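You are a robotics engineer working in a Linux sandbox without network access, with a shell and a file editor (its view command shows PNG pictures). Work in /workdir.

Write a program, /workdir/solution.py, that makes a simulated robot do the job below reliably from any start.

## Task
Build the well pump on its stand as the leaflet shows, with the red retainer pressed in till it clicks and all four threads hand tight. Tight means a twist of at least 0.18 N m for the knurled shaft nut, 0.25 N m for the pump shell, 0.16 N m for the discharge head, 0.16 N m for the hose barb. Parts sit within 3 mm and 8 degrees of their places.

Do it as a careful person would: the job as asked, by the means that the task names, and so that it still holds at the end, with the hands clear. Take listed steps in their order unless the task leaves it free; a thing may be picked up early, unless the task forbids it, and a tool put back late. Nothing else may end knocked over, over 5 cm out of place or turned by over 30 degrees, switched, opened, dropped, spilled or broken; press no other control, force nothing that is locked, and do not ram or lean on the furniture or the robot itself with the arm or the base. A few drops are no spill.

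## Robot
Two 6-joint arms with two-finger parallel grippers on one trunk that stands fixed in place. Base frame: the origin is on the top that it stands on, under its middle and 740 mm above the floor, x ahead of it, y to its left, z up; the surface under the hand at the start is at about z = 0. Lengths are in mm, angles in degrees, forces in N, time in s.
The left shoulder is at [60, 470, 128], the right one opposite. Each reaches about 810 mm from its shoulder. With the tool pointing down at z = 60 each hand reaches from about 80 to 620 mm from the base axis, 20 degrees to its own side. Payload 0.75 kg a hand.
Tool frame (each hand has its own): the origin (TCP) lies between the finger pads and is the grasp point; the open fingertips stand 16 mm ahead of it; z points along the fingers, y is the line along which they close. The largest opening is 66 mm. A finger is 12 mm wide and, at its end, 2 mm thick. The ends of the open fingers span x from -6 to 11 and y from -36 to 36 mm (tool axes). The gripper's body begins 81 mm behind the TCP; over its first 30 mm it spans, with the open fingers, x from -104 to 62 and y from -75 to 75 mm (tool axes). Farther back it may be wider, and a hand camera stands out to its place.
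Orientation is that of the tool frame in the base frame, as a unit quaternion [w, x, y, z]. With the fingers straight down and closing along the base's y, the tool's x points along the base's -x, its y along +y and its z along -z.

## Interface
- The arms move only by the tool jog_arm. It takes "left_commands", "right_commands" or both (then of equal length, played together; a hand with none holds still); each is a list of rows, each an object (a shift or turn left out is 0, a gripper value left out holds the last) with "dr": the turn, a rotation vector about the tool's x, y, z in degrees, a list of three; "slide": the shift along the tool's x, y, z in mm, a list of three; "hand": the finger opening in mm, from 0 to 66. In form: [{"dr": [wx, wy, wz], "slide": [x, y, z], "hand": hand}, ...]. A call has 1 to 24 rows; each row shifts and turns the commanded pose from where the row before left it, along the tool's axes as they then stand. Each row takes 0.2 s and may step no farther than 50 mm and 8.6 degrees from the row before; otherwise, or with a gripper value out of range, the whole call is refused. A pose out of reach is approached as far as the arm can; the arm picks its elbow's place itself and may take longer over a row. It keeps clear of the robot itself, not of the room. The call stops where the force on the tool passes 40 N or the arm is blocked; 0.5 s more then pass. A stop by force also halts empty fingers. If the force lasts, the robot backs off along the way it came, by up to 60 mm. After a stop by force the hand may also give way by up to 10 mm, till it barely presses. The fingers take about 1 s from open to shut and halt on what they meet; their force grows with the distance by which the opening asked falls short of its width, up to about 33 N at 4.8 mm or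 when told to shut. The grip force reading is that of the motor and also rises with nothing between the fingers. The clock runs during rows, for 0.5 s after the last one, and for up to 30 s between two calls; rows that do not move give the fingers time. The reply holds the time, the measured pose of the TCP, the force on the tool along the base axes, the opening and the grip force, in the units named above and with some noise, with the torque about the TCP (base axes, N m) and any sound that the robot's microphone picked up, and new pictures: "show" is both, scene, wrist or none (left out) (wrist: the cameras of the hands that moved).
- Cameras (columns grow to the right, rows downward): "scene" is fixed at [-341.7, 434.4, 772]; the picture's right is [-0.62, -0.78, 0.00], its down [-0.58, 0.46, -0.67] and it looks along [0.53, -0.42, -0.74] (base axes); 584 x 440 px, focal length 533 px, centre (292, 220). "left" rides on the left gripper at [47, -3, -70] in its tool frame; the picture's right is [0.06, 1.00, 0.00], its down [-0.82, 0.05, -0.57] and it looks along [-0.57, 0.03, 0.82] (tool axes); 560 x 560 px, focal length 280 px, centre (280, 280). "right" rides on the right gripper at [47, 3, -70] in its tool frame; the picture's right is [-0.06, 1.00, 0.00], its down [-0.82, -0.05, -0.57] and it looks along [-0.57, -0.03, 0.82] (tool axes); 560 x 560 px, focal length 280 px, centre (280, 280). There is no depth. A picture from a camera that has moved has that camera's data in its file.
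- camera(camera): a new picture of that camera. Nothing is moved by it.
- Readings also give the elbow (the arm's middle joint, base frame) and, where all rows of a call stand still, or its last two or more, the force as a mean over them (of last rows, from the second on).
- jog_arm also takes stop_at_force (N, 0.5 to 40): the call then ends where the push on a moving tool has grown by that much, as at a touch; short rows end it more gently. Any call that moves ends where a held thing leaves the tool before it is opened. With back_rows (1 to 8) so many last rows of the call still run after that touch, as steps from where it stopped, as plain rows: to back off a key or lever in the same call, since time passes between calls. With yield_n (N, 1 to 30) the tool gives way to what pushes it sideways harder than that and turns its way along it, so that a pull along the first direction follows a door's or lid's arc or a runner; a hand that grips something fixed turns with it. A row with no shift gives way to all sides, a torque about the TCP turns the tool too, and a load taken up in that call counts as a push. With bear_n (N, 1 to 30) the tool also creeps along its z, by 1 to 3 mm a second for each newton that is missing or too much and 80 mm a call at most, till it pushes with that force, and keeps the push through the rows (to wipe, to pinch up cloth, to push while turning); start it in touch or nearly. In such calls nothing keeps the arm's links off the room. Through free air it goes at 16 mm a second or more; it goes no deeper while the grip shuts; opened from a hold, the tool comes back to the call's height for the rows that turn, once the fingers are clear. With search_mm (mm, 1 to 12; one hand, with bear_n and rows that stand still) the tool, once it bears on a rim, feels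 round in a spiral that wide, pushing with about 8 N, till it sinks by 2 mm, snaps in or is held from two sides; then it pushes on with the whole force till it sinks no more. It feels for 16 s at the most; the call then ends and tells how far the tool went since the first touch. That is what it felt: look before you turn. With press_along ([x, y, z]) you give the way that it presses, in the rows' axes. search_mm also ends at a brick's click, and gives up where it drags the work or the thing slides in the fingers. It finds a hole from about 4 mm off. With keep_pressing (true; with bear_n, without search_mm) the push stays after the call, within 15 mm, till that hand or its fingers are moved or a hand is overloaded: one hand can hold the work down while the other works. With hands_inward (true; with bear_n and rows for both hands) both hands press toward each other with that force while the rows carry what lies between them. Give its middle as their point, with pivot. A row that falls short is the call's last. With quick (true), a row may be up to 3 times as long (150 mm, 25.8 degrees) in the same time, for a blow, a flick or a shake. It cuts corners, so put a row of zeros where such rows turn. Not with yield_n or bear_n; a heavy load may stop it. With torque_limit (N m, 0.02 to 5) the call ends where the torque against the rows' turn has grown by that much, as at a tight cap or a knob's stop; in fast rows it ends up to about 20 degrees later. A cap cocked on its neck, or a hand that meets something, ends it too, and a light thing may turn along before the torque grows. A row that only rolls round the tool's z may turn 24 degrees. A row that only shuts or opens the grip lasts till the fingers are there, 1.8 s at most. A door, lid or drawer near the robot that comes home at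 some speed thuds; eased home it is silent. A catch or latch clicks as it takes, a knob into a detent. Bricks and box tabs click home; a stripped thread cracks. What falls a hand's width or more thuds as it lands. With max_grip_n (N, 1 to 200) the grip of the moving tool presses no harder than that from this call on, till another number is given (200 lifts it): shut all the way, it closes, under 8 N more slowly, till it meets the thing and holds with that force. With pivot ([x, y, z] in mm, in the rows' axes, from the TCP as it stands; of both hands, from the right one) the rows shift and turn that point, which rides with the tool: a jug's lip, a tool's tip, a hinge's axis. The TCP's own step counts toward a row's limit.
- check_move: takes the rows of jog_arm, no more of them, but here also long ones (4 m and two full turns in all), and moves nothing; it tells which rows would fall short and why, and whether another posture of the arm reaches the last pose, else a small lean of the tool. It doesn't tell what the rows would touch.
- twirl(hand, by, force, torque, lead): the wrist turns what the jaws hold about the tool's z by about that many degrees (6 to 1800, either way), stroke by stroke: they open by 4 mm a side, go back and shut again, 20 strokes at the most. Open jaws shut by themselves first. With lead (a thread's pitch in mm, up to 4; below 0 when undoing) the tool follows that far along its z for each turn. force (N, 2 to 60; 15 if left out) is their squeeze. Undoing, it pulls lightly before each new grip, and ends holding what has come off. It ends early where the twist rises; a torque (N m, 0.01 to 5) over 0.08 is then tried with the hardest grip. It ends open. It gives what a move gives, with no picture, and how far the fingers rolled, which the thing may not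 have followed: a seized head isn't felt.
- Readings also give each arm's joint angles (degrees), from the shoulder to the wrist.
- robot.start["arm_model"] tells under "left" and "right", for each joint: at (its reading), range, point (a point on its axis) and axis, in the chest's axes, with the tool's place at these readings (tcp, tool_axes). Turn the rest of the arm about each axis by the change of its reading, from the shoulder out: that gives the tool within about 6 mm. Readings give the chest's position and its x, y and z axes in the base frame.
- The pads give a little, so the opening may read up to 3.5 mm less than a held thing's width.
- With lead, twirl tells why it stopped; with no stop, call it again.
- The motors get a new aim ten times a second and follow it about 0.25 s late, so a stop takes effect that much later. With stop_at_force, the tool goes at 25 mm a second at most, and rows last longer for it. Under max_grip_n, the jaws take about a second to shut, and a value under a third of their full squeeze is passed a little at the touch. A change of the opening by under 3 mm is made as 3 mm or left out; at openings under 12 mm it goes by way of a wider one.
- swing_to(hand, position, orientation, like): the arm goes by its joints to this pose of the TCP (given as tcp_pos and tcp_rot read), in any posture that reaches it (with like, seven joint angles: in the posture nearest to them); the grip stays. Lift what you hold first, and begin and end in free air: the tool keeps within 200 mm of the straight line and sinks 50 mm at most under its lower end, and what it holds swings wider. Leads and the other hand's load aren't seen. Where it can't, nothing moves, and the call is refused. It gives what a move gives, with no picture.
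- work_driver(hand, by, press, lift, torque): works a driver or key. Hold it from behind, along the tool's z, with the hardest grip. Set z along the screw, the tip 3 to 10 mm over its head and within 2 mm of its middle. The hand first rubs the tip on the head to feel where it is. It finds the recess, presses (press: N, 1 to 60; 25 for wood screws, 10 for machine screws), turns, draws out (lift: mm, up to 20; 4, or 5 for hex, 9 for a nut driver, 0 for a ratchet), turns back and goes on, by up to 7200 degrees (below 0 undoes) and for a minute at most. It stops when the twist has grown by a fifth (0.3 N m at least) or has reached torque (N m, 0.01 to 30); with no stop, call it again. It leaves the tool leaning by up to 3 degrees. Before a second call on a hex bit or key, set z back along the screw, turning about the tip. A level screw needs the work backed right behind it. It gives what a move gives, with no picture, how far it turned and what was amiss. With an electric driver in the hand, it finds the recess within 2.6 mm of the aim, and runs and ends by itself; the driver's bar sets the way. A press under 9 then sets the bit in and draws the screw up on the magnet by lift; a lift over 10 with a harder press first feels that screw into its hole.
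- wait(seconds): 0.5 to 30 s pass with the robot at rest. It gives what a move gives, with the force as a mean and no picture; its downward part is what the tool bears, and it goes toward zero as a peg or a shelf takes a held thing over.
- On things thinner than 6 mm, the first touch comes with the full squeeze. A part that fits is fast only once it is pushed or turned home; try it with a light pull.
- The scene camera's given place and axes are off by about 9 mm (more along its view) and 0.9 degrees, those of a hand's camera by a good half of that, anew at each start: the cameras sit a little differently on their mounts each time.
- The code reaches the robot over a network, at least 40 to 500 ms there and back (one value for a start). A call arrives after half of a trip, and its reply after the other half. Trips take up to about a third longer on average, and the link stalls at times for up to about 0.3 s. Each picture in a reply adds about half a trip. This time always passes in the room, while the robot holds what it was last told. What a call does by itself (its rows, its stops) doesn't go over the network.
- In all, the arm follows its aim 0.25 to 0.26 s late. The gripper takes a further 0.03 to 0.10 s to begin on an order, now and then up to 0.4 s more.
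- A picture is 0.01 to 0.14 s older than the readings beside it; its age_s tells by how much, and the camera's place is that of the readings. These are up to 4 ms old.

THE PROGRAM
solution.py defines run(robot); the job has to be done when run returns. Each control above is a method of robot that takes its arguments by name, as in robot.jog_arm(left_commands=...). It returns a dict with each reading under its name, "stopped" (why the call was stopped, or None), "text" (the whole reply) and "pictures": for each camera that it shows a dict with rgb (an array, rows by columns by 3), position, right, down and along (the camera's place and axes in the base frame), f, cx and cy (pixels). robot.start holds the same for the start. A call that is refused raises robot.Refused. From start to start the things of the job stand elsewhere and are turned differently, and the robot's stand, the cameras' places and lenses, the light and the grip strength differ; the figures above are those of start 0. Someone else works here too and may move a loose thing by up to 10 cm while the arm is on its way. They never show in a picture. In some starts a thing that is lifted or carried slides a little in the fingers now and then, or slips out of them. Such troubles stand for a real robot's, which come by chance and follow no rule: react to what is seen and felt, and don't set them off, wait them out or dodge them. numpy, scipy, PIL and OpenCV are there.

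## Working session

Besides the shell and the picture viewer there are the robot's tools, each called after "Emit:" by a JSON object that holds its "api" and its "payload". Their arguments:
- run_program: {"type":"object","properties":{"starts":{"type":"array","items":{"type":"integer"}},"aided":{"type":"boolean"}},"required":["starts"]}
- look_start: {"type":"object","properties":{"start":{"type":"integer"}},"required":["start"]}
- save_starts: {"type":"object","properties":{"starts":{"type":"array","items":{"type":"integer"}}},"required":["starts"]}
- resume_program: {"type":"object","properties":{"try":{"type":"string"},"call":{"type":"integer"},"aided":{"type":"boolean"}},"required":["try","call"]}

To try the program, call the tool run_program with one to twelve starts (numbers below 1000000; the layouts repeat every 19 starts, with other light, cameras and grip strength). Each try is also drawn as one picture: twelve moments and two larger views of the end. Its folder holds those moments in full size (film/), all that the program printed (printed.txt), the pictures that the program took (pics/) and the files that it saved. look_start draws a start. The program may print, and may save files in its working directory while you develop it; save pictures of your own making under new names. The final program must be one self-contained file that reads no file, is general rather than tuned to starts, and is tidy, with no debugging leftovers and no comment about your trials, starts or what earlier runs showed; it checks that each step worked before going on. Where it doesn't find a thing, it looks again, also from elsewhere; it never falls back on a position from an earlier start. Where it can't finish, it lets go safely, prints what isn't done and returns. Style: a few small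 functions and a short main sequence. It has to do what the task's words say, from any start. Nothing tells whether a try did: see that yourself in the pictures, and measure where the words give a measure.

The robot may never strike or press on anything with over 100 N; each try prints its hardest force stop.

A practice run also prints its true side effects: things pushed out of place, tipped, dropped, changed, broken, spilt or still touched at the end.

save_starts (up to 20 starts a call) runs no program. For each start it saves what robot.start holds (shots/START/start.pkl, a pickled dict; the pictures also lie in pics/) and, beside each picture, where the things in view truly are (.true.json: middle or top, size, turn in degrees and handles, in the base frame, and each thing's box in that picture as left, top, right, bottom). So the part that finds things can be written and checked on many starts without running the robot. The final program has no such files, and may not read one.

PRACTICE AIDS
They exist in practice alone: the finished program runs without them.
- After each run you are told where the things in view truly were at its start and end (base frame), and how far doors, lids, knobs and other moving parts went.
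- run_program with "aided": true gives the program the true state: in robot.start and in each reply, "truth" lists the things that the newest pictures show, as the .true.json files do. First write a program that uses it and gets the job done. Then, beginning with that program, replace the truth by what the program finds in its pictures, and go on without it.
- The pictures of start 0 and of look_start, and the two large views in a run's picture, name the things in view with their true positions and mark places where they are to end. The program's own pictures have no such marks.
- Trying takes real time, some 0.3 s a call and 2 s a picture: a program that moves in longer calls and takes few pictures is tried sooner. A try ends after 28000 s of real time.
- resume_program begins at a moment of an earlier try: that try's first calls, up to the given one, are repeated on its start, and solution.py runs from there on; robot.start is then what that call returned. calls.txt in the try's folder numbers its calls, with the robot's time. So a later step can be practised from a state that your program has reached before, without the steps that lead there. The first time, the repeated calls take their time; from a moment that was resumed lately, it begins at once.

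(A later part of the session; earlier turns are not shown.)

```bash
        look_at_stand(bench, arm, best_views(views, on_pump(arm, 60)[:3, 3]))
    except Trouble:
        before = arm.stand
        find_stand(bench, arm, views)
        for other in (other for other in bench.arms if other is not arm):
            other.stand = arm.stand @ inverse(before) @ other.stand
    for part in list(bench.parts):
        near = best_views(views, apply(part.pose, Z * part.kind.top[2]))
        if on_axis(arm, part.pose):
            bench.parts.remove(part)
        elif part.pose[1, 3] * arm.sign > -40 and len(near) > 1:
            part.pose, support = measure(part.kind.shape, part.pose, near, 4, 5)
            if support < FOUND:
                dbg('gone', part.kind.name, part.pose[:3, 3], support)  #DBG
                bench.parts.remove(part)
    if bench.todo[0].kind in bench.missing():
        find_on_axis(bench, arm, views)
    find_parts(bench, arm, views, own_kinds(arm) + [bench.todo[0].kind])
E
cat > src/i_hand.py <<'E'


# ---------------------------------------------------------------- taking and setting down

HOVER = 45.0    # how far over a part the hand looks at it
LIGHT, FIRM = 7.0, 31.0    # the push for what slides on, and for what is a tight fit


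def opening_for(kind):
    return min(kind.waist[0] + 15, FULL_OPEN)


def grip_at(height, yaw, pitch):
    """The tool's pose in the frame of the part that it holds."""
    return tool(Z * height, yaw, pitch) @ shift(-PADS)


def hover(T):
    """The tool's pose from which its open fingers come down round a part."""
    up = Z - T[:3, 1] * T[2, 1]
    return shift(HOVER * up / length(up)) @ T


def over(arm, place, height):
    """The tool's pose when what it holds is that high over a place."""
    return shift(arm.stand[:3, 2] * height) @ place @ inverse(arm.load.pose)


def height_over(arm, place):
    return (arm.pose @ arm.load.pose - place)[:3, 3] @ arm.stand[:3, 2]


def holds(arm):
    return arm.load is not None and -6 < arm.width - arm.load.kind.waist[0] < 3


def grips_on(bench, part, height, pitches):
    """The ways to take a part at this height of it: the cost, the arm, the yaw and the pitch."""
    rest_of_it = apply(part.pose, part.kind.shape.hull[part.kind.shape.hull[:, 2] > height + 25])
    for arm in bench.arms:
        points = np.vstack([bench.obstacles(arm, part), rest_of_it])
        for pitch in pitches:
            for yaw in range(0, 360, 10):
                T = part.pose @ grip_at(height, yaw, pitch)
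                if abs(T[2, 1]) < 0.42 and T[2, 2] < -0.4:
                    cost = awkwardness(arm, [T, hover(T)], opening_for(part.kind), points) + 15 * abs(T[2, 1])
                    if cost < np.inf:
                        yield cost + 3 * (arm.side != part.kind.side), arm, yaw, pitch


def look_at(arm, part, views):
    """Measures a loose part anew, with one more picture."""
    views.append(arm.look())
    T, support = measure(part.kind.shape, part.pose, views, 8, 8)
    dbg('look', part.kind.name, gap(part.pose, T), support)  #DBG
    if support < FOUND:
        raise Trouble('the %s is not where it was' % part.kind.name)
    part.pose = T


def pick(bench, arm, part, grip):
    """Grips a part, and lifts it unless it sits on the pump."""
    kind, views = part.kind, []
    dbg('pick', arm.side, kind.name, part.pose[:3, 3], tilt_of(part.pose), 'pitch', 180 - tilt_of(grip))  #DBG
    bench.travel(arm, hover(part.pose @ grip), hand=opening_for(kind), look=True)
    look_at(arm, part, views)
    arm.go(hover(part.pose @ grip), part.pose @ grip, step=12, look=True)
    look_at(arm, part, views)
    arm.trim(part.pose @ grip, PADS, (1.8, 1.8, 1.8))
    if kind is IMPELLER:
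        T = turned_to_socket(part.pose, views)
        dbg('socket', wrap(turn_of(inverse(T) @ part.pose)[2], 60))  #DBG
        part.pose = T @ turn(Z * 60 * round(turn_of(inverse(T) @ part.pose)[2] / 60))
    arm.grip(0)
    dbg('gripped', arm.width, gap(arm.pose, part.pose @ grip))  #DBG
    arm.load = Part(kind, inverse(arm.pose) @ part.pose)
    arm.load.pose[1, 3] -= apply(arm.load.pose, apply(grip, PADS))[1]
    bench.parts.remove(part)
    if not holds(arm):
        raise Trouble('the fingers missed the %s' % kind.name)
    if not on_axis(arm, part.pose):
        arm.go(hover(arm.pose), step=15)


def look_at_load(arm):
    """Measures the part in the fingers anew. Returns the view with that part left out."""
    view, load = arm.look(), arm.load
    if not holds(arm):
        raise Trouble('the %s has slipped out of the fingers' % load.kind.name)
    T, support = measure(load.kind.shape, view.tool @ load.pose, [view], 9, 20)
    dbg('load', gap(load.pose, inverse(view.tool) @ T), support, arm.width)  #DBG
    if support < 0.7 * FOUND:
        raise Trouble('the %s has slid in the fingers' % load.kind.name)
    load.pose = inverse(view.tool) @ T
    view.cover(apply(T, load.kind.shape.hull))
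    return view


def press(arm, place, lowest, tight=-np.inf):
    """Brings the held part down over a place, as far as the lowest height or till it stays. Returns its height.

    The push grows with what the part lags behind, up to a light one, or to a firm one below the height tight.
    """
    force, height = 0.0, height_over(arm, place)
    while height > lowest + 1:
        most, give = FIRM if height < tight else LIGHT, arm.give(arm.angles)[1]
        aim = max(height - 9, lowest)
        force = np.clip(force, 0, max(most + 2 - (height - aim) / give, 0))
        went_on = arm.feel(over(arm, place, aim), force)
        before, height = height, height_over(arm, place)
        force += (height - aim) / give
        dbg('press', (inverse(place) @ arm.pose @ arm.load.pose)[:3, 3], gap(over(arm, place, height), arm.pose)[3:], force, arm.reply.get(arm.side + '_mean force'))  #DBG
        if not went_on or (before - height < 1 and force > most):
            break
    return height


def withdraw(arm, opening):
    """Opens the fingers and draws them back, as far as the arm can."""
    arm.settle()
    arm.load = None
    arm.grip(opening)
    ways = [arm.pose @ shift(-Z * back) for back in (35, 25, 15, 5)]
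    arm.go(next((T for T in ways if slack(arm, arm.solve(T)) > -4), ways[-1]), step=10, look=True)


def release(bench, arm, shape, *places):
    """Lets go, and measures where the part has come to rest: where it was held or at one of the places."""
    kind, places = arm.load.kind, (arm.pose @ arm.load.pose,) + places
    withdraw(arm, opening_for(kind))
    views = [arm.look()]
    T, support = max((measure(shape, place, views, 8, 15) for place in places), key=lambda fit: fit[1])
    dbg('released', kind.name, gap(places[-1], T), support)  #DBG
    if support < FOUND:
        raise Trouble('the %s has not stayed where it was put' % kind.name)
    bench.parts.append(Part(kind, T))


def resting_place(bench, arm, load):
    """Where a held part can be set down with room round it: upright if the grip allows it, else lying."""
    shape, points = load.kind.shape, bench.obstacles(arm)
    square = turn(Z * (90 - yaw_of(load.pose[1, :3])))    # turns the fingers' closing line to y
    for lean in (0, 90, -90):
        attitude = turn(Y * lean) @ square
        hull = apply(attitude, shape.hull)
        attitude = shift(-np.r_[hull[:, :2].mean(0), hull[:, 2].min()]) @ attitude
        low = points[points[:, 2] < 120, :2]
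        reach = (max(shape.radius, shape.height / 2) if lean else shape.radius) + 32
        for spot in [spot for spot in arm.spots if length(low - spot[:2]).min() > reach][:25]:
            places = [shift(spot) @ turn(Z * yaw) @ attitude for yaw in range(0, 360, 15)]
            costs = [awkwardness(arm, [shift(Z * z) @ place @ inverse(load.pose) for z in (0, HOVER)],
                                 opening_for(load.kind), points) for place in places]
            if min(costs) < 6:
                return places[np.argmin(costs)]
    return None


def set_down(bench, arm):
    """Sets the held part down on a free spot of the table."""
    place = resting_place(bench, arm, arm.load)
    if place is None:
        raise Trouble('there is no place to set the %s down' % arm.load.kind.name)
    dbg('set down', place[:3, 3], tilt_of(place))  #DBG
    bench.travel(arm, over(arm, place, HOVER), look=True)
    look_at_load(arm)
    arm.go(over(arm, place, 25), step=8)
    press(arm, place, -8)
    release(bench, arm, arm.load.kind.shape)


def rearrange(bench, parts):
    """Takes one of the parts in whatever grip is possible, and sets it down where it is easier to take."""
    height = min(parts[0].kind.waist[1], 85)
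    pitches = [*range(-60, 61, 10), -140, -130, 130, 140]
    options = [(cost + abs(pitch) / 20, part, arm, yaw, pitch) for part in parts
               for cost, arm, yaw, pitch in grips_on(bench, part, height, pitches)]

    @cache
    def can_be_set_down(arm, pitch):
        return resting_place(bench, arm, Part(parts[0].kind, inverse(grip_at(height, 0, pitch)))) is not None

    for _, part, arm, yaw, pitch in sorted(options, key=lambda option: option[0]):
        if can_be_set_down(arm, pitch):
            pick(bench, arm, part, grip_at(height, yaw, pitch))
            look_at_load(arm)
            return set_down(bench, arm)
    raise Trouble('the %s cannot be gripped' % parts[0].kind.name)
E
cat > src/j_build.py <<'E'


# ---------------------------------------------------------------- building

# Where a part that did not go on is tried next: shifts along x and y, and a turn.
TRIALS = [(0, 0, 0), (0, 0, 0), (1.2, 0, 5), (-1.2, 0, -5), (0, 1.2, 10), (0, -1.2, -10),
          (1.6, 1.6, 16), (-1.6, -1.6, -16), (1.6, -1.6, 24), (-1.6, 1.6, -24)]


def fitting(bench, arm, step, held, angles):
    """The best way to bring a held part down the pump: the cost, its turn about the axis, the height to let go at."""
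    points, best = bench.obstacles(arm, *bench.on_pump()), (np.inf, 0, step.rest)
    for angle in angles:
        top = on_pump(arm, bench.pump.height + 12, angle) @ inverse(held)
        above, roll = awkwardness(arm, [top], opening_for(step.kind), points), abs(arm.solve(top)[3]) / 15
        for drop in range(0, step.drop + 1, 5):
            if above + roll + drop / 2 < best[0]:
                poses = [on_pump(arm, step.rest + drop + z, angle) @ inverse(held) for z in (-2, 25)]
                cost = max(above, awkwardness(arm, poses, opening_for(step.kind), points)) + roll + drop / 2
                best = min(best, (cost, angle, step.rest + drop))
    return best


def fetch(bench, step):
    """Takes a part for the step in a grip with which it can be fitted. Returns the arm that holds it."""
    height = step.kind.waist[1]

    @cache
    def afterwards(arm, yaw, pitch):
        return fitting(bench, arm, step, inverse(grip_at(height, yaw, pitch)), range(0, 360, step.symmetry))[0] + pitch / 20

    for _ in range(4):
        parts = bench.on_pump() or [part for part in bench.parts if part.kind is step.kind]
        if not parts:
            raise Trouble('no %s is to be seen' % step.kind.name)
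        options = [(cost + afterwards(arm, yaw % step.symmetry, pitch), part, arm, yaw, pitch)
                   for part in parts if tilt_of(part.pose) < 45
                   for cost, arm, yaw, pitch in grips_on(bench, part, height, (0, 10, 20, 30, 38, 45, 52))]
        cost, part, arm, yaw, pitch = min(options, key=lambda option: option[0], default=[np.inf] * 5)
        dbg('fetch', cost)  #DBG
        if cost < 30 or (cost < np.inf and bench.on_pump()):
            pick(bench, arm, part, grip_at(height, yaw, pitch))
            return arm
        rearrange(bench, parts)
    raise Trouble('the %s cannot be gripped as it has to be' % step.kind.name)


def look_at_work(bench, arm):
    """Measures the held part and the pump in one picture; only the shell leaves too little of the pump to see."""
    view = look_at_load(arm)
    if arm.load.kind is not SHELL:
        look_at_stand(bench, arm, [view])


def backs_off(arm, axis):
    """Lifts the held part a little, too weakly to lift the pump with it. Tells whether it came free."""
    height = height_over(arm, axis)
    arm.settle()
    arm.feel(over(arm, axis, height + 11))
    free = height_over(arm, axis) > height + 6
    if not free:
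        arm.settle()
    return free


def pass_gate(bench, arm, step, angle, gate, goal):
    """Brings the held part past a gate and down to the goal. Where it catches, it is lifted and tried anew."""
    for x, y, twist in TRIALS:
        axis = shift([x, y, 0]) @ on_pump(arm, 0, angle + twist * (step.kind is IMPELLER))
        if height_over(arm, axis) > gate + 3:
            arm.go(over(arm, axis, gate + 5), step=5)
            arm.trim(over(arm, axis, gate + 5), arm.load.pose[:3, 3], (0.8, 0.8, 3))
        gate = press(arm, axis, goal - 6 * (goal == step.rest), step.tight)
        if gate < goal + 1.5:
            return
        dbg('CAUGHT', gate, goal)  #DBG
        if not backs_off(arm, axis):
            break
        look_at_work(bench, arm)
    raise Trouble('the %s does not go on' % step.kind.name)


def fit(bench, arm, step):
    """Brings the held part down the pump's axis to its rest, and lets go."""
    angles = range(0, 360, step.symmetry)
    if on_axis(arm, arm.pose @ arm.load.pose):
        now = turn_of(inverse(arm.stand) @ arm.pose @ arm.load.pose)[2]
        angle, end = now - wrap(now, step.symmetry), step.rest
        if height_over(arm, arm.stand) > step.tight - 4:
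            backs_off(arm, on_pump(arm, 0, angle))
    else:
        angle = None
        for _ in range(3):
            before, (cost, angle, end) = angle, fitting(bench, arm, step, arm.load.pose, angles)
            dbg('fitting', cost, angle, end, arm.solve(over(arm, on_pump(arm, 0, angle), end)))  #DBG
            if cost == np.inf:
                raise Trouble('the %s sits badly in the fingers' % step.kind.name)
            if before is not None and abs(wrap(angle - before)) <= 10:
                break
            bench.travel(arm, over(arm, on_pump(arm, 0, angle), bench.pump.height + 12), look=True)
            look_at_work(bench, arm)
    height, arm.heard = height_over(arm, arm.stand), ''
    gates = [gate for gate in step.gates if gate < height] or [height - 10 * (height > step.tight)]
    for gate, goal in zip(gates, [gate + 10 for gate in gates[1:]] + [end]):
        pass_gate(bench, arm, step, angle, gate, goal)
    release(bench, arm, bench.shape_on_axis(step), on_pump(arm, step.rest, angle))


def sits(bench, step, lowest, highest):
    """Whether the step's part stands straight on the pump, between these heights."""
    poses = [inverse(bench.busy.stand) @ part.pose for part in bench.on_pump()]
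    return any(length(T[:2, 3]) < 3 and lowest - 3 < T[2, 3] < highest + 2 and tilt_of(T) < 6 for T in poses)


def tighten(arm, step):
    """Turns the gripped part on in small steps till its twist is well over the one asked for."""
    _, pitch, twist = step.thread
    arm.roll(10)
    friction, twists = np.clip(arm.twist, 0.05, 0.12), [0] * 5
    arm.grip(0)
    arm.settle(5)   # pressed down, the stand does not turn along
    for _ in range(30):
        arm.roll(3.0 if pitch < 2 else 1.5)
        twists.append(arm.twist - friction)
        dbg('twist', arm.angles[5], arm.twist, arm.width)  #DBG
        if min(twists[-2:]) > twist + 0.1 or min(twists[-6:]) > twist + 0.03:
            return
    raise Trouble('the %s does not get tight' % step.kind.name)


def screw(bench, step):
    """Turns the part that rests on its thread down to its seat, stroke by stroke, and tightens it."""
    (part,), (_, pitch, _) = bench.on_pump(), step.thread
    shape, opening = bench.shape_on_axis(step), opening_for(step.kind)
    height = (inverse(bench.busy.stand) @ part.pose)[2, 3]
    arm = min(bench.arms, key=lambda arm: length(arm.stand[:3, 3] - arm.shoulder) + 20 * (arm is not bench.busy))
    part.pose = on_pump(arm, height)

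    def upright(height, roll):
        """The tool's pose round the part when that is at this height, with the last joint at roll."""
        middle = apply(inverse(arm.stand), part.pose[:3, 3]) * (1, 1, 0)
        T = arm.stand @ tool(middle + Z * (height + step.kind.waist[1] + PADS[2]), 0)
        return T @ turn(Z * (roll - arm.solve(T)[5]))

    def look():
        part.pose, support = measure(shape, part.pose, [arm.look()], 8, 8)
        dbg('on thread', (inverse(arm.stand) @ part.pose)[:3, 3], tilt_of(part.pose), support)  #DBG

    def ready(height, roll):
        arm.roll(roll - arm.angles[5])
        arm.trim(upright(height, roll), PADS * Z, (1.3, 1.3, 2.5))

    bench.travel(arm, upright(height + 12, 0), hand=opening, look=True)
    look()
    arm.go(upright(height, 0), step=4)
    for stroke in range(int((height - step.seat) / pitch / 0.85) + 4):
        ready(max(height - stroke * pitch * 0.85, step.seat), -160)
        arm.grip(0, force=15)
        snug = not arm.roll(320, pitch * 0.85, torque_limit=0.12)
        dbg('stroke', apply(inverse(arm.stand) @ arm.pose, PADS * Z), arm.angles[5], arm.width, arm.twist)  #DBG
        if snug:
            arm.settle()
        arm.grip(opening)
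        if snug:
            break
    ready(step.seat, -40)
    part.pose = shift(Z * (step.seat - height)) @ part.pose
    look()
    if not sits(bench, step, step.seat, step.seat):
        raise Trouble('the %s has not run down its thread' % step.kind.name)
    tighten(arm, step)
    withdraw(arm, opening)


def free_hand(bench):
    """Leaves the hand empty and clear of things: a held part is set down, unless it sits fast on the pump."""
    arm = bench.busy
    if not holds(arm):
        return withdraw(arm, min(max(arm.width, 25) + 15, FULL_OPEN))
    T = arm.pose @ arm.load.pose
    if on_axis(arm, T) and height_over(arm, arm.stand) < bench.pump.height + 5:
        axis = on_pump(arm, 0, turn_of(inverse(arm.stand) @ T)[2])
        if not backs_off(arm, axis):
            return release(bench, arm, bench.shape_on_axis(bench.todo[0]))
        arm.go(over(arm, axis, bench.pump.height + 12), step=8)
    set_down(bench, arm)


def recover(bench, step):
    """After a mishap: frees the hand and looks for the parts again, on the other side too if need be."""
    free_hand(bench)
    for arm in sorted(bench.arms, key=lambda arm: arm is not bench.busy):
        look_around(bench, arm)
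        if step.kind not in bench.missing():
            break


def install(bench, step):
    """Does one step of the leaflet and checks it; after a mishap it is begun anew."""
    for attempt in range(7):
        try:
            if attempt:
                recover(bench, step)
            if not sits(bench, step, step.seat, step.rest) or (step.kind is RETAINER and 'click' not in bench.busy.heard):
                fit(bench, fetch(bench, step), step)
            if not sits(bench, step, step.seat, step.rest) or (step.kind is RETAINER and 'click' not in bench.busy.heard):
                raise Trouble('the %s is not home' % step.kind.name)
            if step.thread:
                screw(bench, step)
            bench.finish(step, *bench.on_pump())
            return look_at_stand(bench, bench.busy, [bench.busy.look()])
        except Trouble as trouble:
            dbg('TROUBLE', trouble)  #DBG
            print('Trying again:', trouble)
            if step in bench.done:
                return
    raise Trouble('the %s could not be fitted' % step.kind.name)


def run(robot):
    bench = Bench(robot)
    try:
        survey(bench)
        for step in LEAFLET:
            checkpoint(bench)  #DBG
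            install(bench, step)
        bench.park()
        print('The pump is built.')
    except (Trouble, robot.Refused) as trouble:
        dbg('GAVE UP', trouble)  #DBG
        print('Stopped, as %s. Not done: %s.' % (trouble, ', '.join(step.kind.name for step in bench.todo)))
        for tidy_up in (lambda: free_hand(bench), bench.park):
            with suppress(Trouble, robot.Refused, AttributeError):
                tidy_up()
E
python - <<'E'
s=open('/workdir/src/a_head.py').read()
s=s.replace("from functools import cache\n","from contextlib import suppress\nfrom functools import cache\n");open('/workdir/src/a_head.py','w').write(s)
s=open('/workdir/src/h_bench.py').read()
s=s.replace('''    def finish(self''','''    def on_pump(self):
        """The part that is on the pump but not yet done with, in a list."""
        return [part for part in self.parts if on_axis(self.busy, part.pose)][-1:]

    def finish(self''');open('/workdir/src/h_bench.py','w').write(s)
s=open('/workdir/src/z_dev.py').read()
s=s[:s.index("def checkpoint(")]+'''def checkpoint(bench, name=None):
    name = name or 's%d' % len(bench.done)
    kinds = {id(v): k for k, v in globals().items() if isinstance(v, Kind)}
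    def arm(a):
        d = {k: v for k, v in vars(a).items() if k not in ('robot', 'reply', 'load')}
        d['load'] = a.load and (kinds[id(a.load.kind)], a.load.pose)
        return d
    state = dict(arms=[arm(a) for a in bench.arms], parts=[(kinds[id(p.kind)], p.pose) for p in bench.parts],
                 done=len(bench.done), busy=bench.arms.index(bench.busy), fixed=bench.fixed)
    keep('state', name, pickle.dumps(state)); dbg('=====', name, bench.todo[0].kind.name if bench.todo else '')
def restore(robot, blob):
    state, g = pickle.loads(blob), globals()
    if 'built' in state:
        state = dict(arms=[state['right'], state['left']], parts=state['parts'], done=len(state['built']), fixed=state['rest']['fixed'],
                     busy=int(len(state['built']) in range(2, 12)))
        for d in state['arms']: d.update(push=np.zeros(6), heard='', spots=np.array([[x, y * d['sign'], 0.] for x in (130, 190) for y in (260, 200)]))
    bench = object.__new__(Bench); bench.fixed = state['fixed']; bench.arms = []
    for d in state['arms']:
        a = object.__new__(Arm); vars(a).update(d); a.robot = robot; a.reply = {}
        a.load = a.load and Part(g[a.load[0]], a.load[1]); bench.arms.append(a)
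    bench.parts = [Part(g[k], T) for k, T in state['parts']]; bench.busy = bench.arms[state['busy']]
    bench.done = LEAFLET[:state['done']]; bench.pump = pump_shape(bench.done)
    return bench
RESUME = None
OFFSET = 0
LAST = 99
_full_run = run
def run(robot):
    if not RESUME and LAST == 99: return _full_run(robot)
    bench = restore(robot, RESUME[1]) if RESUME else Bench(robot)
    if not RESUME: survey(bench)
    for step in bench.todo:
        checkpoint(bench)
        if len(bench.done) >= LAST: return
        install(bench, step)
    checkpoint(bench); bench.park()
'''
open('/workdir/src/z_dev.py','w').write(s)
E
cat > build.py <<'E'
"""build.py final | build.py [-x extra.py] [-r RUNDIR checkpoint] [-l LAST]"""
import sys,glob,re,pickle,zlib,base64,os
def source(extra=None,final=False):
    s=''.join(open(f).read() for f in sorted(glob.glob('/workdir/src/[a-y]_*.py')))
    if final: return ''.join(l for l in s.splitlines(True) if not l.rstrip().endswith('#DBG'))
    s+=open('/workdir/src/z_dev.py').read()
    if extra: s+='\n'+open(extra).read()
    return s
if __name__=='__main__':
    A=sys.argv[1:];opt=lambda k,n=1:A[A.index(k)+1:A.index(k)+1+n] if k in A else [None]*n
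    s=source(final=True) if 'final' in A else source(opt('-x')[0])+'\nrun = logged(run)\n'
    if '-l' in A: s+='LAST = %s\n'%opt('-l')[0]
    if '-r' in A:
        run,name=opt('-r',2);D=pickle.load(open(run+'/data.pkl','rb'))
        d=[d for d in D if d[1]=='state' and d[2]==name][-1];off=d[0]+sum(x[2] for x in D if x[1]=='offset')+int(opt('-o')[0] or 0)
        s+='import zlib,base64\nOFFSET=%d\nRESUME=(%r,zlib.decompress(base64.b64decode(%r)))\n'%(off,d[2],base64.b64encode(zlib.compress(d[3])))
        print('resume at call',off)
    compile(s,'solution.py','exec');open('/workdir/solution.py','w').write(s);open('/workdir/lib.py','w').write(source())
E
sed -i "s/_LOG\['data'\].clear()/_LOG['data'].clear(); keep('offset', OFFSET)/" src/z_dev.py
OMP_NUM_THREADS=1 python build.py && cat > t1.py <<'E'
from dv import *
import time
for s in map(int,sys.argv[1:]):
    L,D,A=load(f'runs/006_start{s}');b=Bench(FakeRobot(L[0][2]));lib._LOG['echo']=True;t=time.time();print('---',s)
    for arm in b.arms:
        S=iter([x.a[1:] for x in shots(L,A[arm.side]).values()]);arm.follow=lambda *a,**k:0;arm.shot=lambda S=S:next(S)
    lib.look_around=lambda *a:print('LOOK AROUND')
    survey(b);print('missing',[k.name for k in b.missing()],time.time()-t)
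    for arm in b.arms: del arm.follow,arm.shot
    lib._LOG['robot']=type('R',(),{'calls':[(0,0,{'time':0})]});checkpoint(b);lib._LOG['robot']=None
    pickle.dump(lib._LOG['data'][-1][3],open(f'tmp/bench{s}.pkl','wb'))
E
OMP_NUM_THREADS=1 python t1.py 1 6 11 12 18 14 0 4 2>&1 | grep -v "calib\|fingers\|trunk\|found diffuser\|found impeller\|stand" | cut -c1-120
```

```text
--- 1
found inlet screen [ 133.96 -262.62 11.83] 0.00 0.50
not pump shell [ 8.4 -86.48 11.82] 0.00 0.20
not pump shell [ 431.95 -256.15 19.24] 30.21 0.26
not pump shell [ 147.55 -342.42 12.38] 15.07 0.35
not pump shell [ 292.5 -240.72 10.57] 10.88 0.20
not pump shell [224.24 -69.43 11.07] 20.97 0.18
not discharge head [116.52 -40.77 8.26] 0.00 0.16
not discharge head [167.6 -71.3 -2.18] 0.00 0.16
not discharge head [200.7 -14.92 -0.69] 0.00 0.17
found valve poppet [ 135.79 -173.03 8.64] 0.00 0.65
found retainer [ -8.06 -234.72 5.95] 18.24 0.63
found hose barb [ 225.57 -174.51 9.52] 0.00 0.56
found pump shell [ 279.57 -342.78 29.52] 90.10 0.73
label 0.00 108.53
not discharge head [111.23 -63.18 20.95] 72.53 0.22
not discharge head [174.61 -19.95 28.46] 93.62 0.23
not discharge head [157.78 -87.22 24.51] 69.48 0.23
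found bearing sleeve [139.32 120. 11.17] 0.00 0.80
found shaft nut [ -3.99 164.29 11.84] 0.00 0.70
LOOK AROUND
missing ['discharge head'] 15.618765830993652
--- 6
found inlet screen [ 134.95 -273.41 13.34] 0.00 0.49
not pump shell [ 10.86 -92.07 15.99] 0.00 0.19
not discharge head [236.08 -61.33 -3.74] 0.00 0.15
not discharge head [167.9 -69.38 -1.46] 0.00 0.17
not discharge head [155.32 -2.39 -4.05] 0.00 0.16
found valve poppet [ 134.98 -184.06 10.74] 0.00 0.68
found retainer [ 38.46 -307.75 13.35] 0.00 0.63
found hose barb [ 225.27 -184.01 9.78] 0.00 0.60
found pump shell [ 192.85 -411.11 29.05] 85.76 0.59
label 0.00 44.00
not discharge head [229.52 -79.89 22.55] 71.48 0.20
not discharge head [175.27 -85.84 18.72] 68.51 0.22
not discharge head [138.42 -21.75 26.26] 85.24 0.21
not discharge head [ 365.66 -213.58 41.29] 97.05 0.21
found bearing sleeve [186.29 146.78 9.4 ] 0.00 0.82
found shaft nut [ 22.74 133.64 9.67] 0.00 0.72
LOOK AROUND
missing ['discharge head'] 16.53166389465332
--- 11
not inlet screen [ 196.02 -347.26 15.79] 0.00 0.16
not inlet screen [ 252.25 -240.12 15.57] 0.00 0.16
not inlet screen [ 123.98 -326.48 8.32] 4.45 0.40
found inlet screen [ -18.59 -167.39 5.21] 9.80 0.66
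not pump shell [ 123.32 -325.31 26.84] 34.09 0.16
not pump shell [ 248.59 -238.96 28.19] 33.74 0.20
found discharge head [ 124.33 -321.24 4.99] 14.21 0.56
found valve poppet [ 132.75 -178.07 6.94] 0.00 0.64
found retainer [ 25. -316.64 8.37] 22.27 0.70
found hose barb [ 220.75 -189.88 7.66] 0.00 0.55
found pump shell [ 258.75 -223.14 35.25] 89.29 0.67
label 0.00 0.00
found bearing sleeve [196.86 154.24 7.06] 0.00 0.65
found shaft nut [ 1.8 158.64 8.91] 0.00 0.56
missing [] 13.447678565979004
--- 12
found inlet screen [ 133.04 -273.75 12.66] 7.23 0.46
not pump shell [ 126.21 -275.07 15.89] 28.48 0.16
not pump shell [ 127.23 -270.5 14.43] 27.43 0.15
not discharge head [151.19 -71.36 -3.7 ] 0.00 0.13
not discharge head [222.85 -66.16 -3.71] 0.00 0.12
not discharge head [137.67 -8.58 -3.37] 0.00 0.10
found valve poppet [ 133.87 -345.57 -0.29] 0.00 0.59
found retainer [ 9.09 -317.79 7.08] 24.71 0.67
found hose barb [ 135.13 -174.2 9.85] 0.00 0.56
found pump shell [ 202.44 -363.27 36.89] 89.97 0.68
label 0.00 32.00
not discharge head [159.56 -91.26 18.58] 69.79 0.21
not discharge head [157.06 -24.57 27.36] 86.20 0.14
not discharge head [214.22 -87.08 23.55] 70.59 0.20
found bearing sleeve [199.13 159.22 9.14] 0.00 0.76
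found shaft nut [ 40.74 122.99 8.95] 0.00 0.62
LOOK AROUND
missing ['discharge head'] 16.659325122833252
--- 18
found inlet screen [ 85.9 -268.12 11.97] 0.00 0.44
not pump shell [ 303.67 -270.18 21.67] 23.63 0.23
not pump shell [ 80.43 -269.11 19.53] 31.99 0.19
not pump shell [ 175.71 -178.11 20.94] 35.18 0.18
not discharge head [ 95.31 -55.9 -2.75] 0.00 0.12
not discharge head [151.12 -83.46 -1.49] 0.00 0.14
not discharge head [183.68 -27.17 0.28] 0.00 0.15
not discharge head [ 315.67 -266.16 -1.89] 0.00 0.20
found valve poppet [ 85.55 -178.61 7.89] 0.00 0.63
found retainer [ -37.04 -282.24 9.79] 0.00 0.61
found hose barb [ 175.24 -178.48 9.64] 0.00 0.54
found pump shell [ 119.47 -339.3 37.92] 90.94 0.73
label 0.00 66.00
not discharge head [203.15 -40.21 26.79] 91.57 0.19
not discharge head [109.8 -52.43 42.4 ] 93.76 0.14
not discharge head [141.45 -97.44 20.76] 69.20 0.24
not discharge head [ 308.32 -280.78 34.9 ] 92.85 0.22
not bearing sleeve [340.91 4.92 17.72] 45.66 0.32
found bearing sleeve [ 84.86 151.74 8.03] 0.00 0.87
found shaft nut [-29.06 130.77 8.76] 0.00 0.67
LOOK AROUND
missing ['discharge head'] 17.573816537857056
--- 14
found inlet screen [ 80.45 -267.99 10.34] 0.00 0.46
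found pump shell [ 170.63 -269.91 7.37] 0.00 0.50
label 104.00 0.00
not discharge head [168. -65.2 -3.57] 0.00 0.16
not discharge head [104.09 -55.04 -4.19] 0.00 0.15
not discharge head [ 295.01 -251.21 14.28] 0.00 0.21
not discharge head [187.93 -8.58 -2.62] 0.00 0.15
found valve poppet [ 102.12 -209.56 5.88] 0.00 0.64
found retainer [ -1.69 -287.22 9.08] 0.00 0.52
not hose barb [ 164.6 -344.8 0.17] 0.00 0.38
not discharge head [162.51 -83.78 20.83] 68.18 0.22
not discharge head [112.13 -77.77 26.43] 68.36 0.26
not discharge head [207.17 -28.72 31.72] 89.22 0.18
not discharge head [ 280.57 -251.21 31.65] 93.16 0.23
not hose barb [ 167.07 -356.01 13.68] 73.70 0.19
found bearing sleeve [107.07 142.33 9.66] 0.00 0.82
found shaft nut [-42.42 157.64 9.87] 0.00 0.67
LOOK AROUND
missing ['discharge head', 'hose barb'] 17.3195059299469
--- 0
found inlet screen [ 126.99 -272.1 10.93] 0.00 0.50
found pump shell [ 218.02 -272.22 7.13] 0.00 0.54
label 212.03 0.00
not discharge head [229.79 -84.91 -2.4 ] 0.00 0.12
not discharge head [162.65 -89.66 -4.1 ] 0.00 0.15
not discharge head [149.57 -26.76 -1.99] 0.00 0.13
found valve poppet [ 126.81 -182.69 7.45] 0.00 0.69
found retainer [ 8.67 -321.42 8.92] 22.80 0.72
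found hose barb [ 216.74 -182.63 8.62] 0.00 0.57
not discharge head [ 224.7 -100.22 18.6 ] 73.13 0.18
not discharge head [ 173.12 -109.79 22.24] 68.08 0.24
not discharge head [128.16 -33.71 23.39] 89.28 0.19
found bearing sleeve [173.41 161.17 7.99] 0.00 0.83
found shaft nut [-11.36 128.91 10.58] 0.00 0.70
LOOK AROUND
missing ['discharge head'] 15.207200527191162
--- 4
found inlet screen [ 138.54 -266.28 12.05] 0.00 0.47
found pump shell [ 228. -265.55 9.22] 0.00 0.58
label 204.00 0.00
not discharge head [164.93 -26.97 1.49] 0.00 0.17
not discharge head [180.6 -82.69 -2.95] 0.00 0.14
not discharge head [249.77 -57.77 -4.06] 0.00 0.16
found valve poppet [ 164.57 -330.24 1.32] 0.00 0.60
found retainer [ 5.52 -292.49 10.25] 0.00 0.49
found hose barb [ 194.15 -179. 9.92] 0.00 0.54
not discharge head [147.65 -38.76 22.17] 82.96 0.24
not discharge head [202.88 -74.75 32.19] 100.04 0.21
not discharge head [229.19 -66.75 29.51] 104.96 0.20
not discharge head [ 374.64 -295.35 40.39] 100.80 0.26
found bearing sleeve [168.64 166.61 8.86] 0.00 0.83
found shaft nut [-1.08 81.99 5.12] 24.44 0.69
LOOK AROUND
missing ['discharge head'] 16.574806928634644
```

```bash
cd /workdir && ls && wc -l src/*.py
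```

```text
ba.py
bak
base0.py
build.py
cal.py
dev0.py
dump.py
dv.py
e1.py
e2.py
e3.py
e4.py
e5.py
e6.py
fit.py
fr.py
fr2.py
g2.py
g3.py
g4.py
geo.py
jt.py
jt2.py
jt3.py
jt4.py
jt5.py
kin.py
lib.py
mont.py
pics
runs
sfm.py
shots
solution.py
src
start0
t1.py
t2.py
t3.py
t4.py
t5.py
t6.py
tmp
tomo.py
   85 src/a_head.py
  190 src/b_arm.py
  190 src/c_view.py
   85 src/d_calib.py
   94 src/e_parts.py
  131 src/f_find.py
   78 src/g_plan.py
  186 src/h_bench.py
  187 src/i_hand.py
  234 src/j_build.py
   68 src/z_dev.py
 1528 total
```

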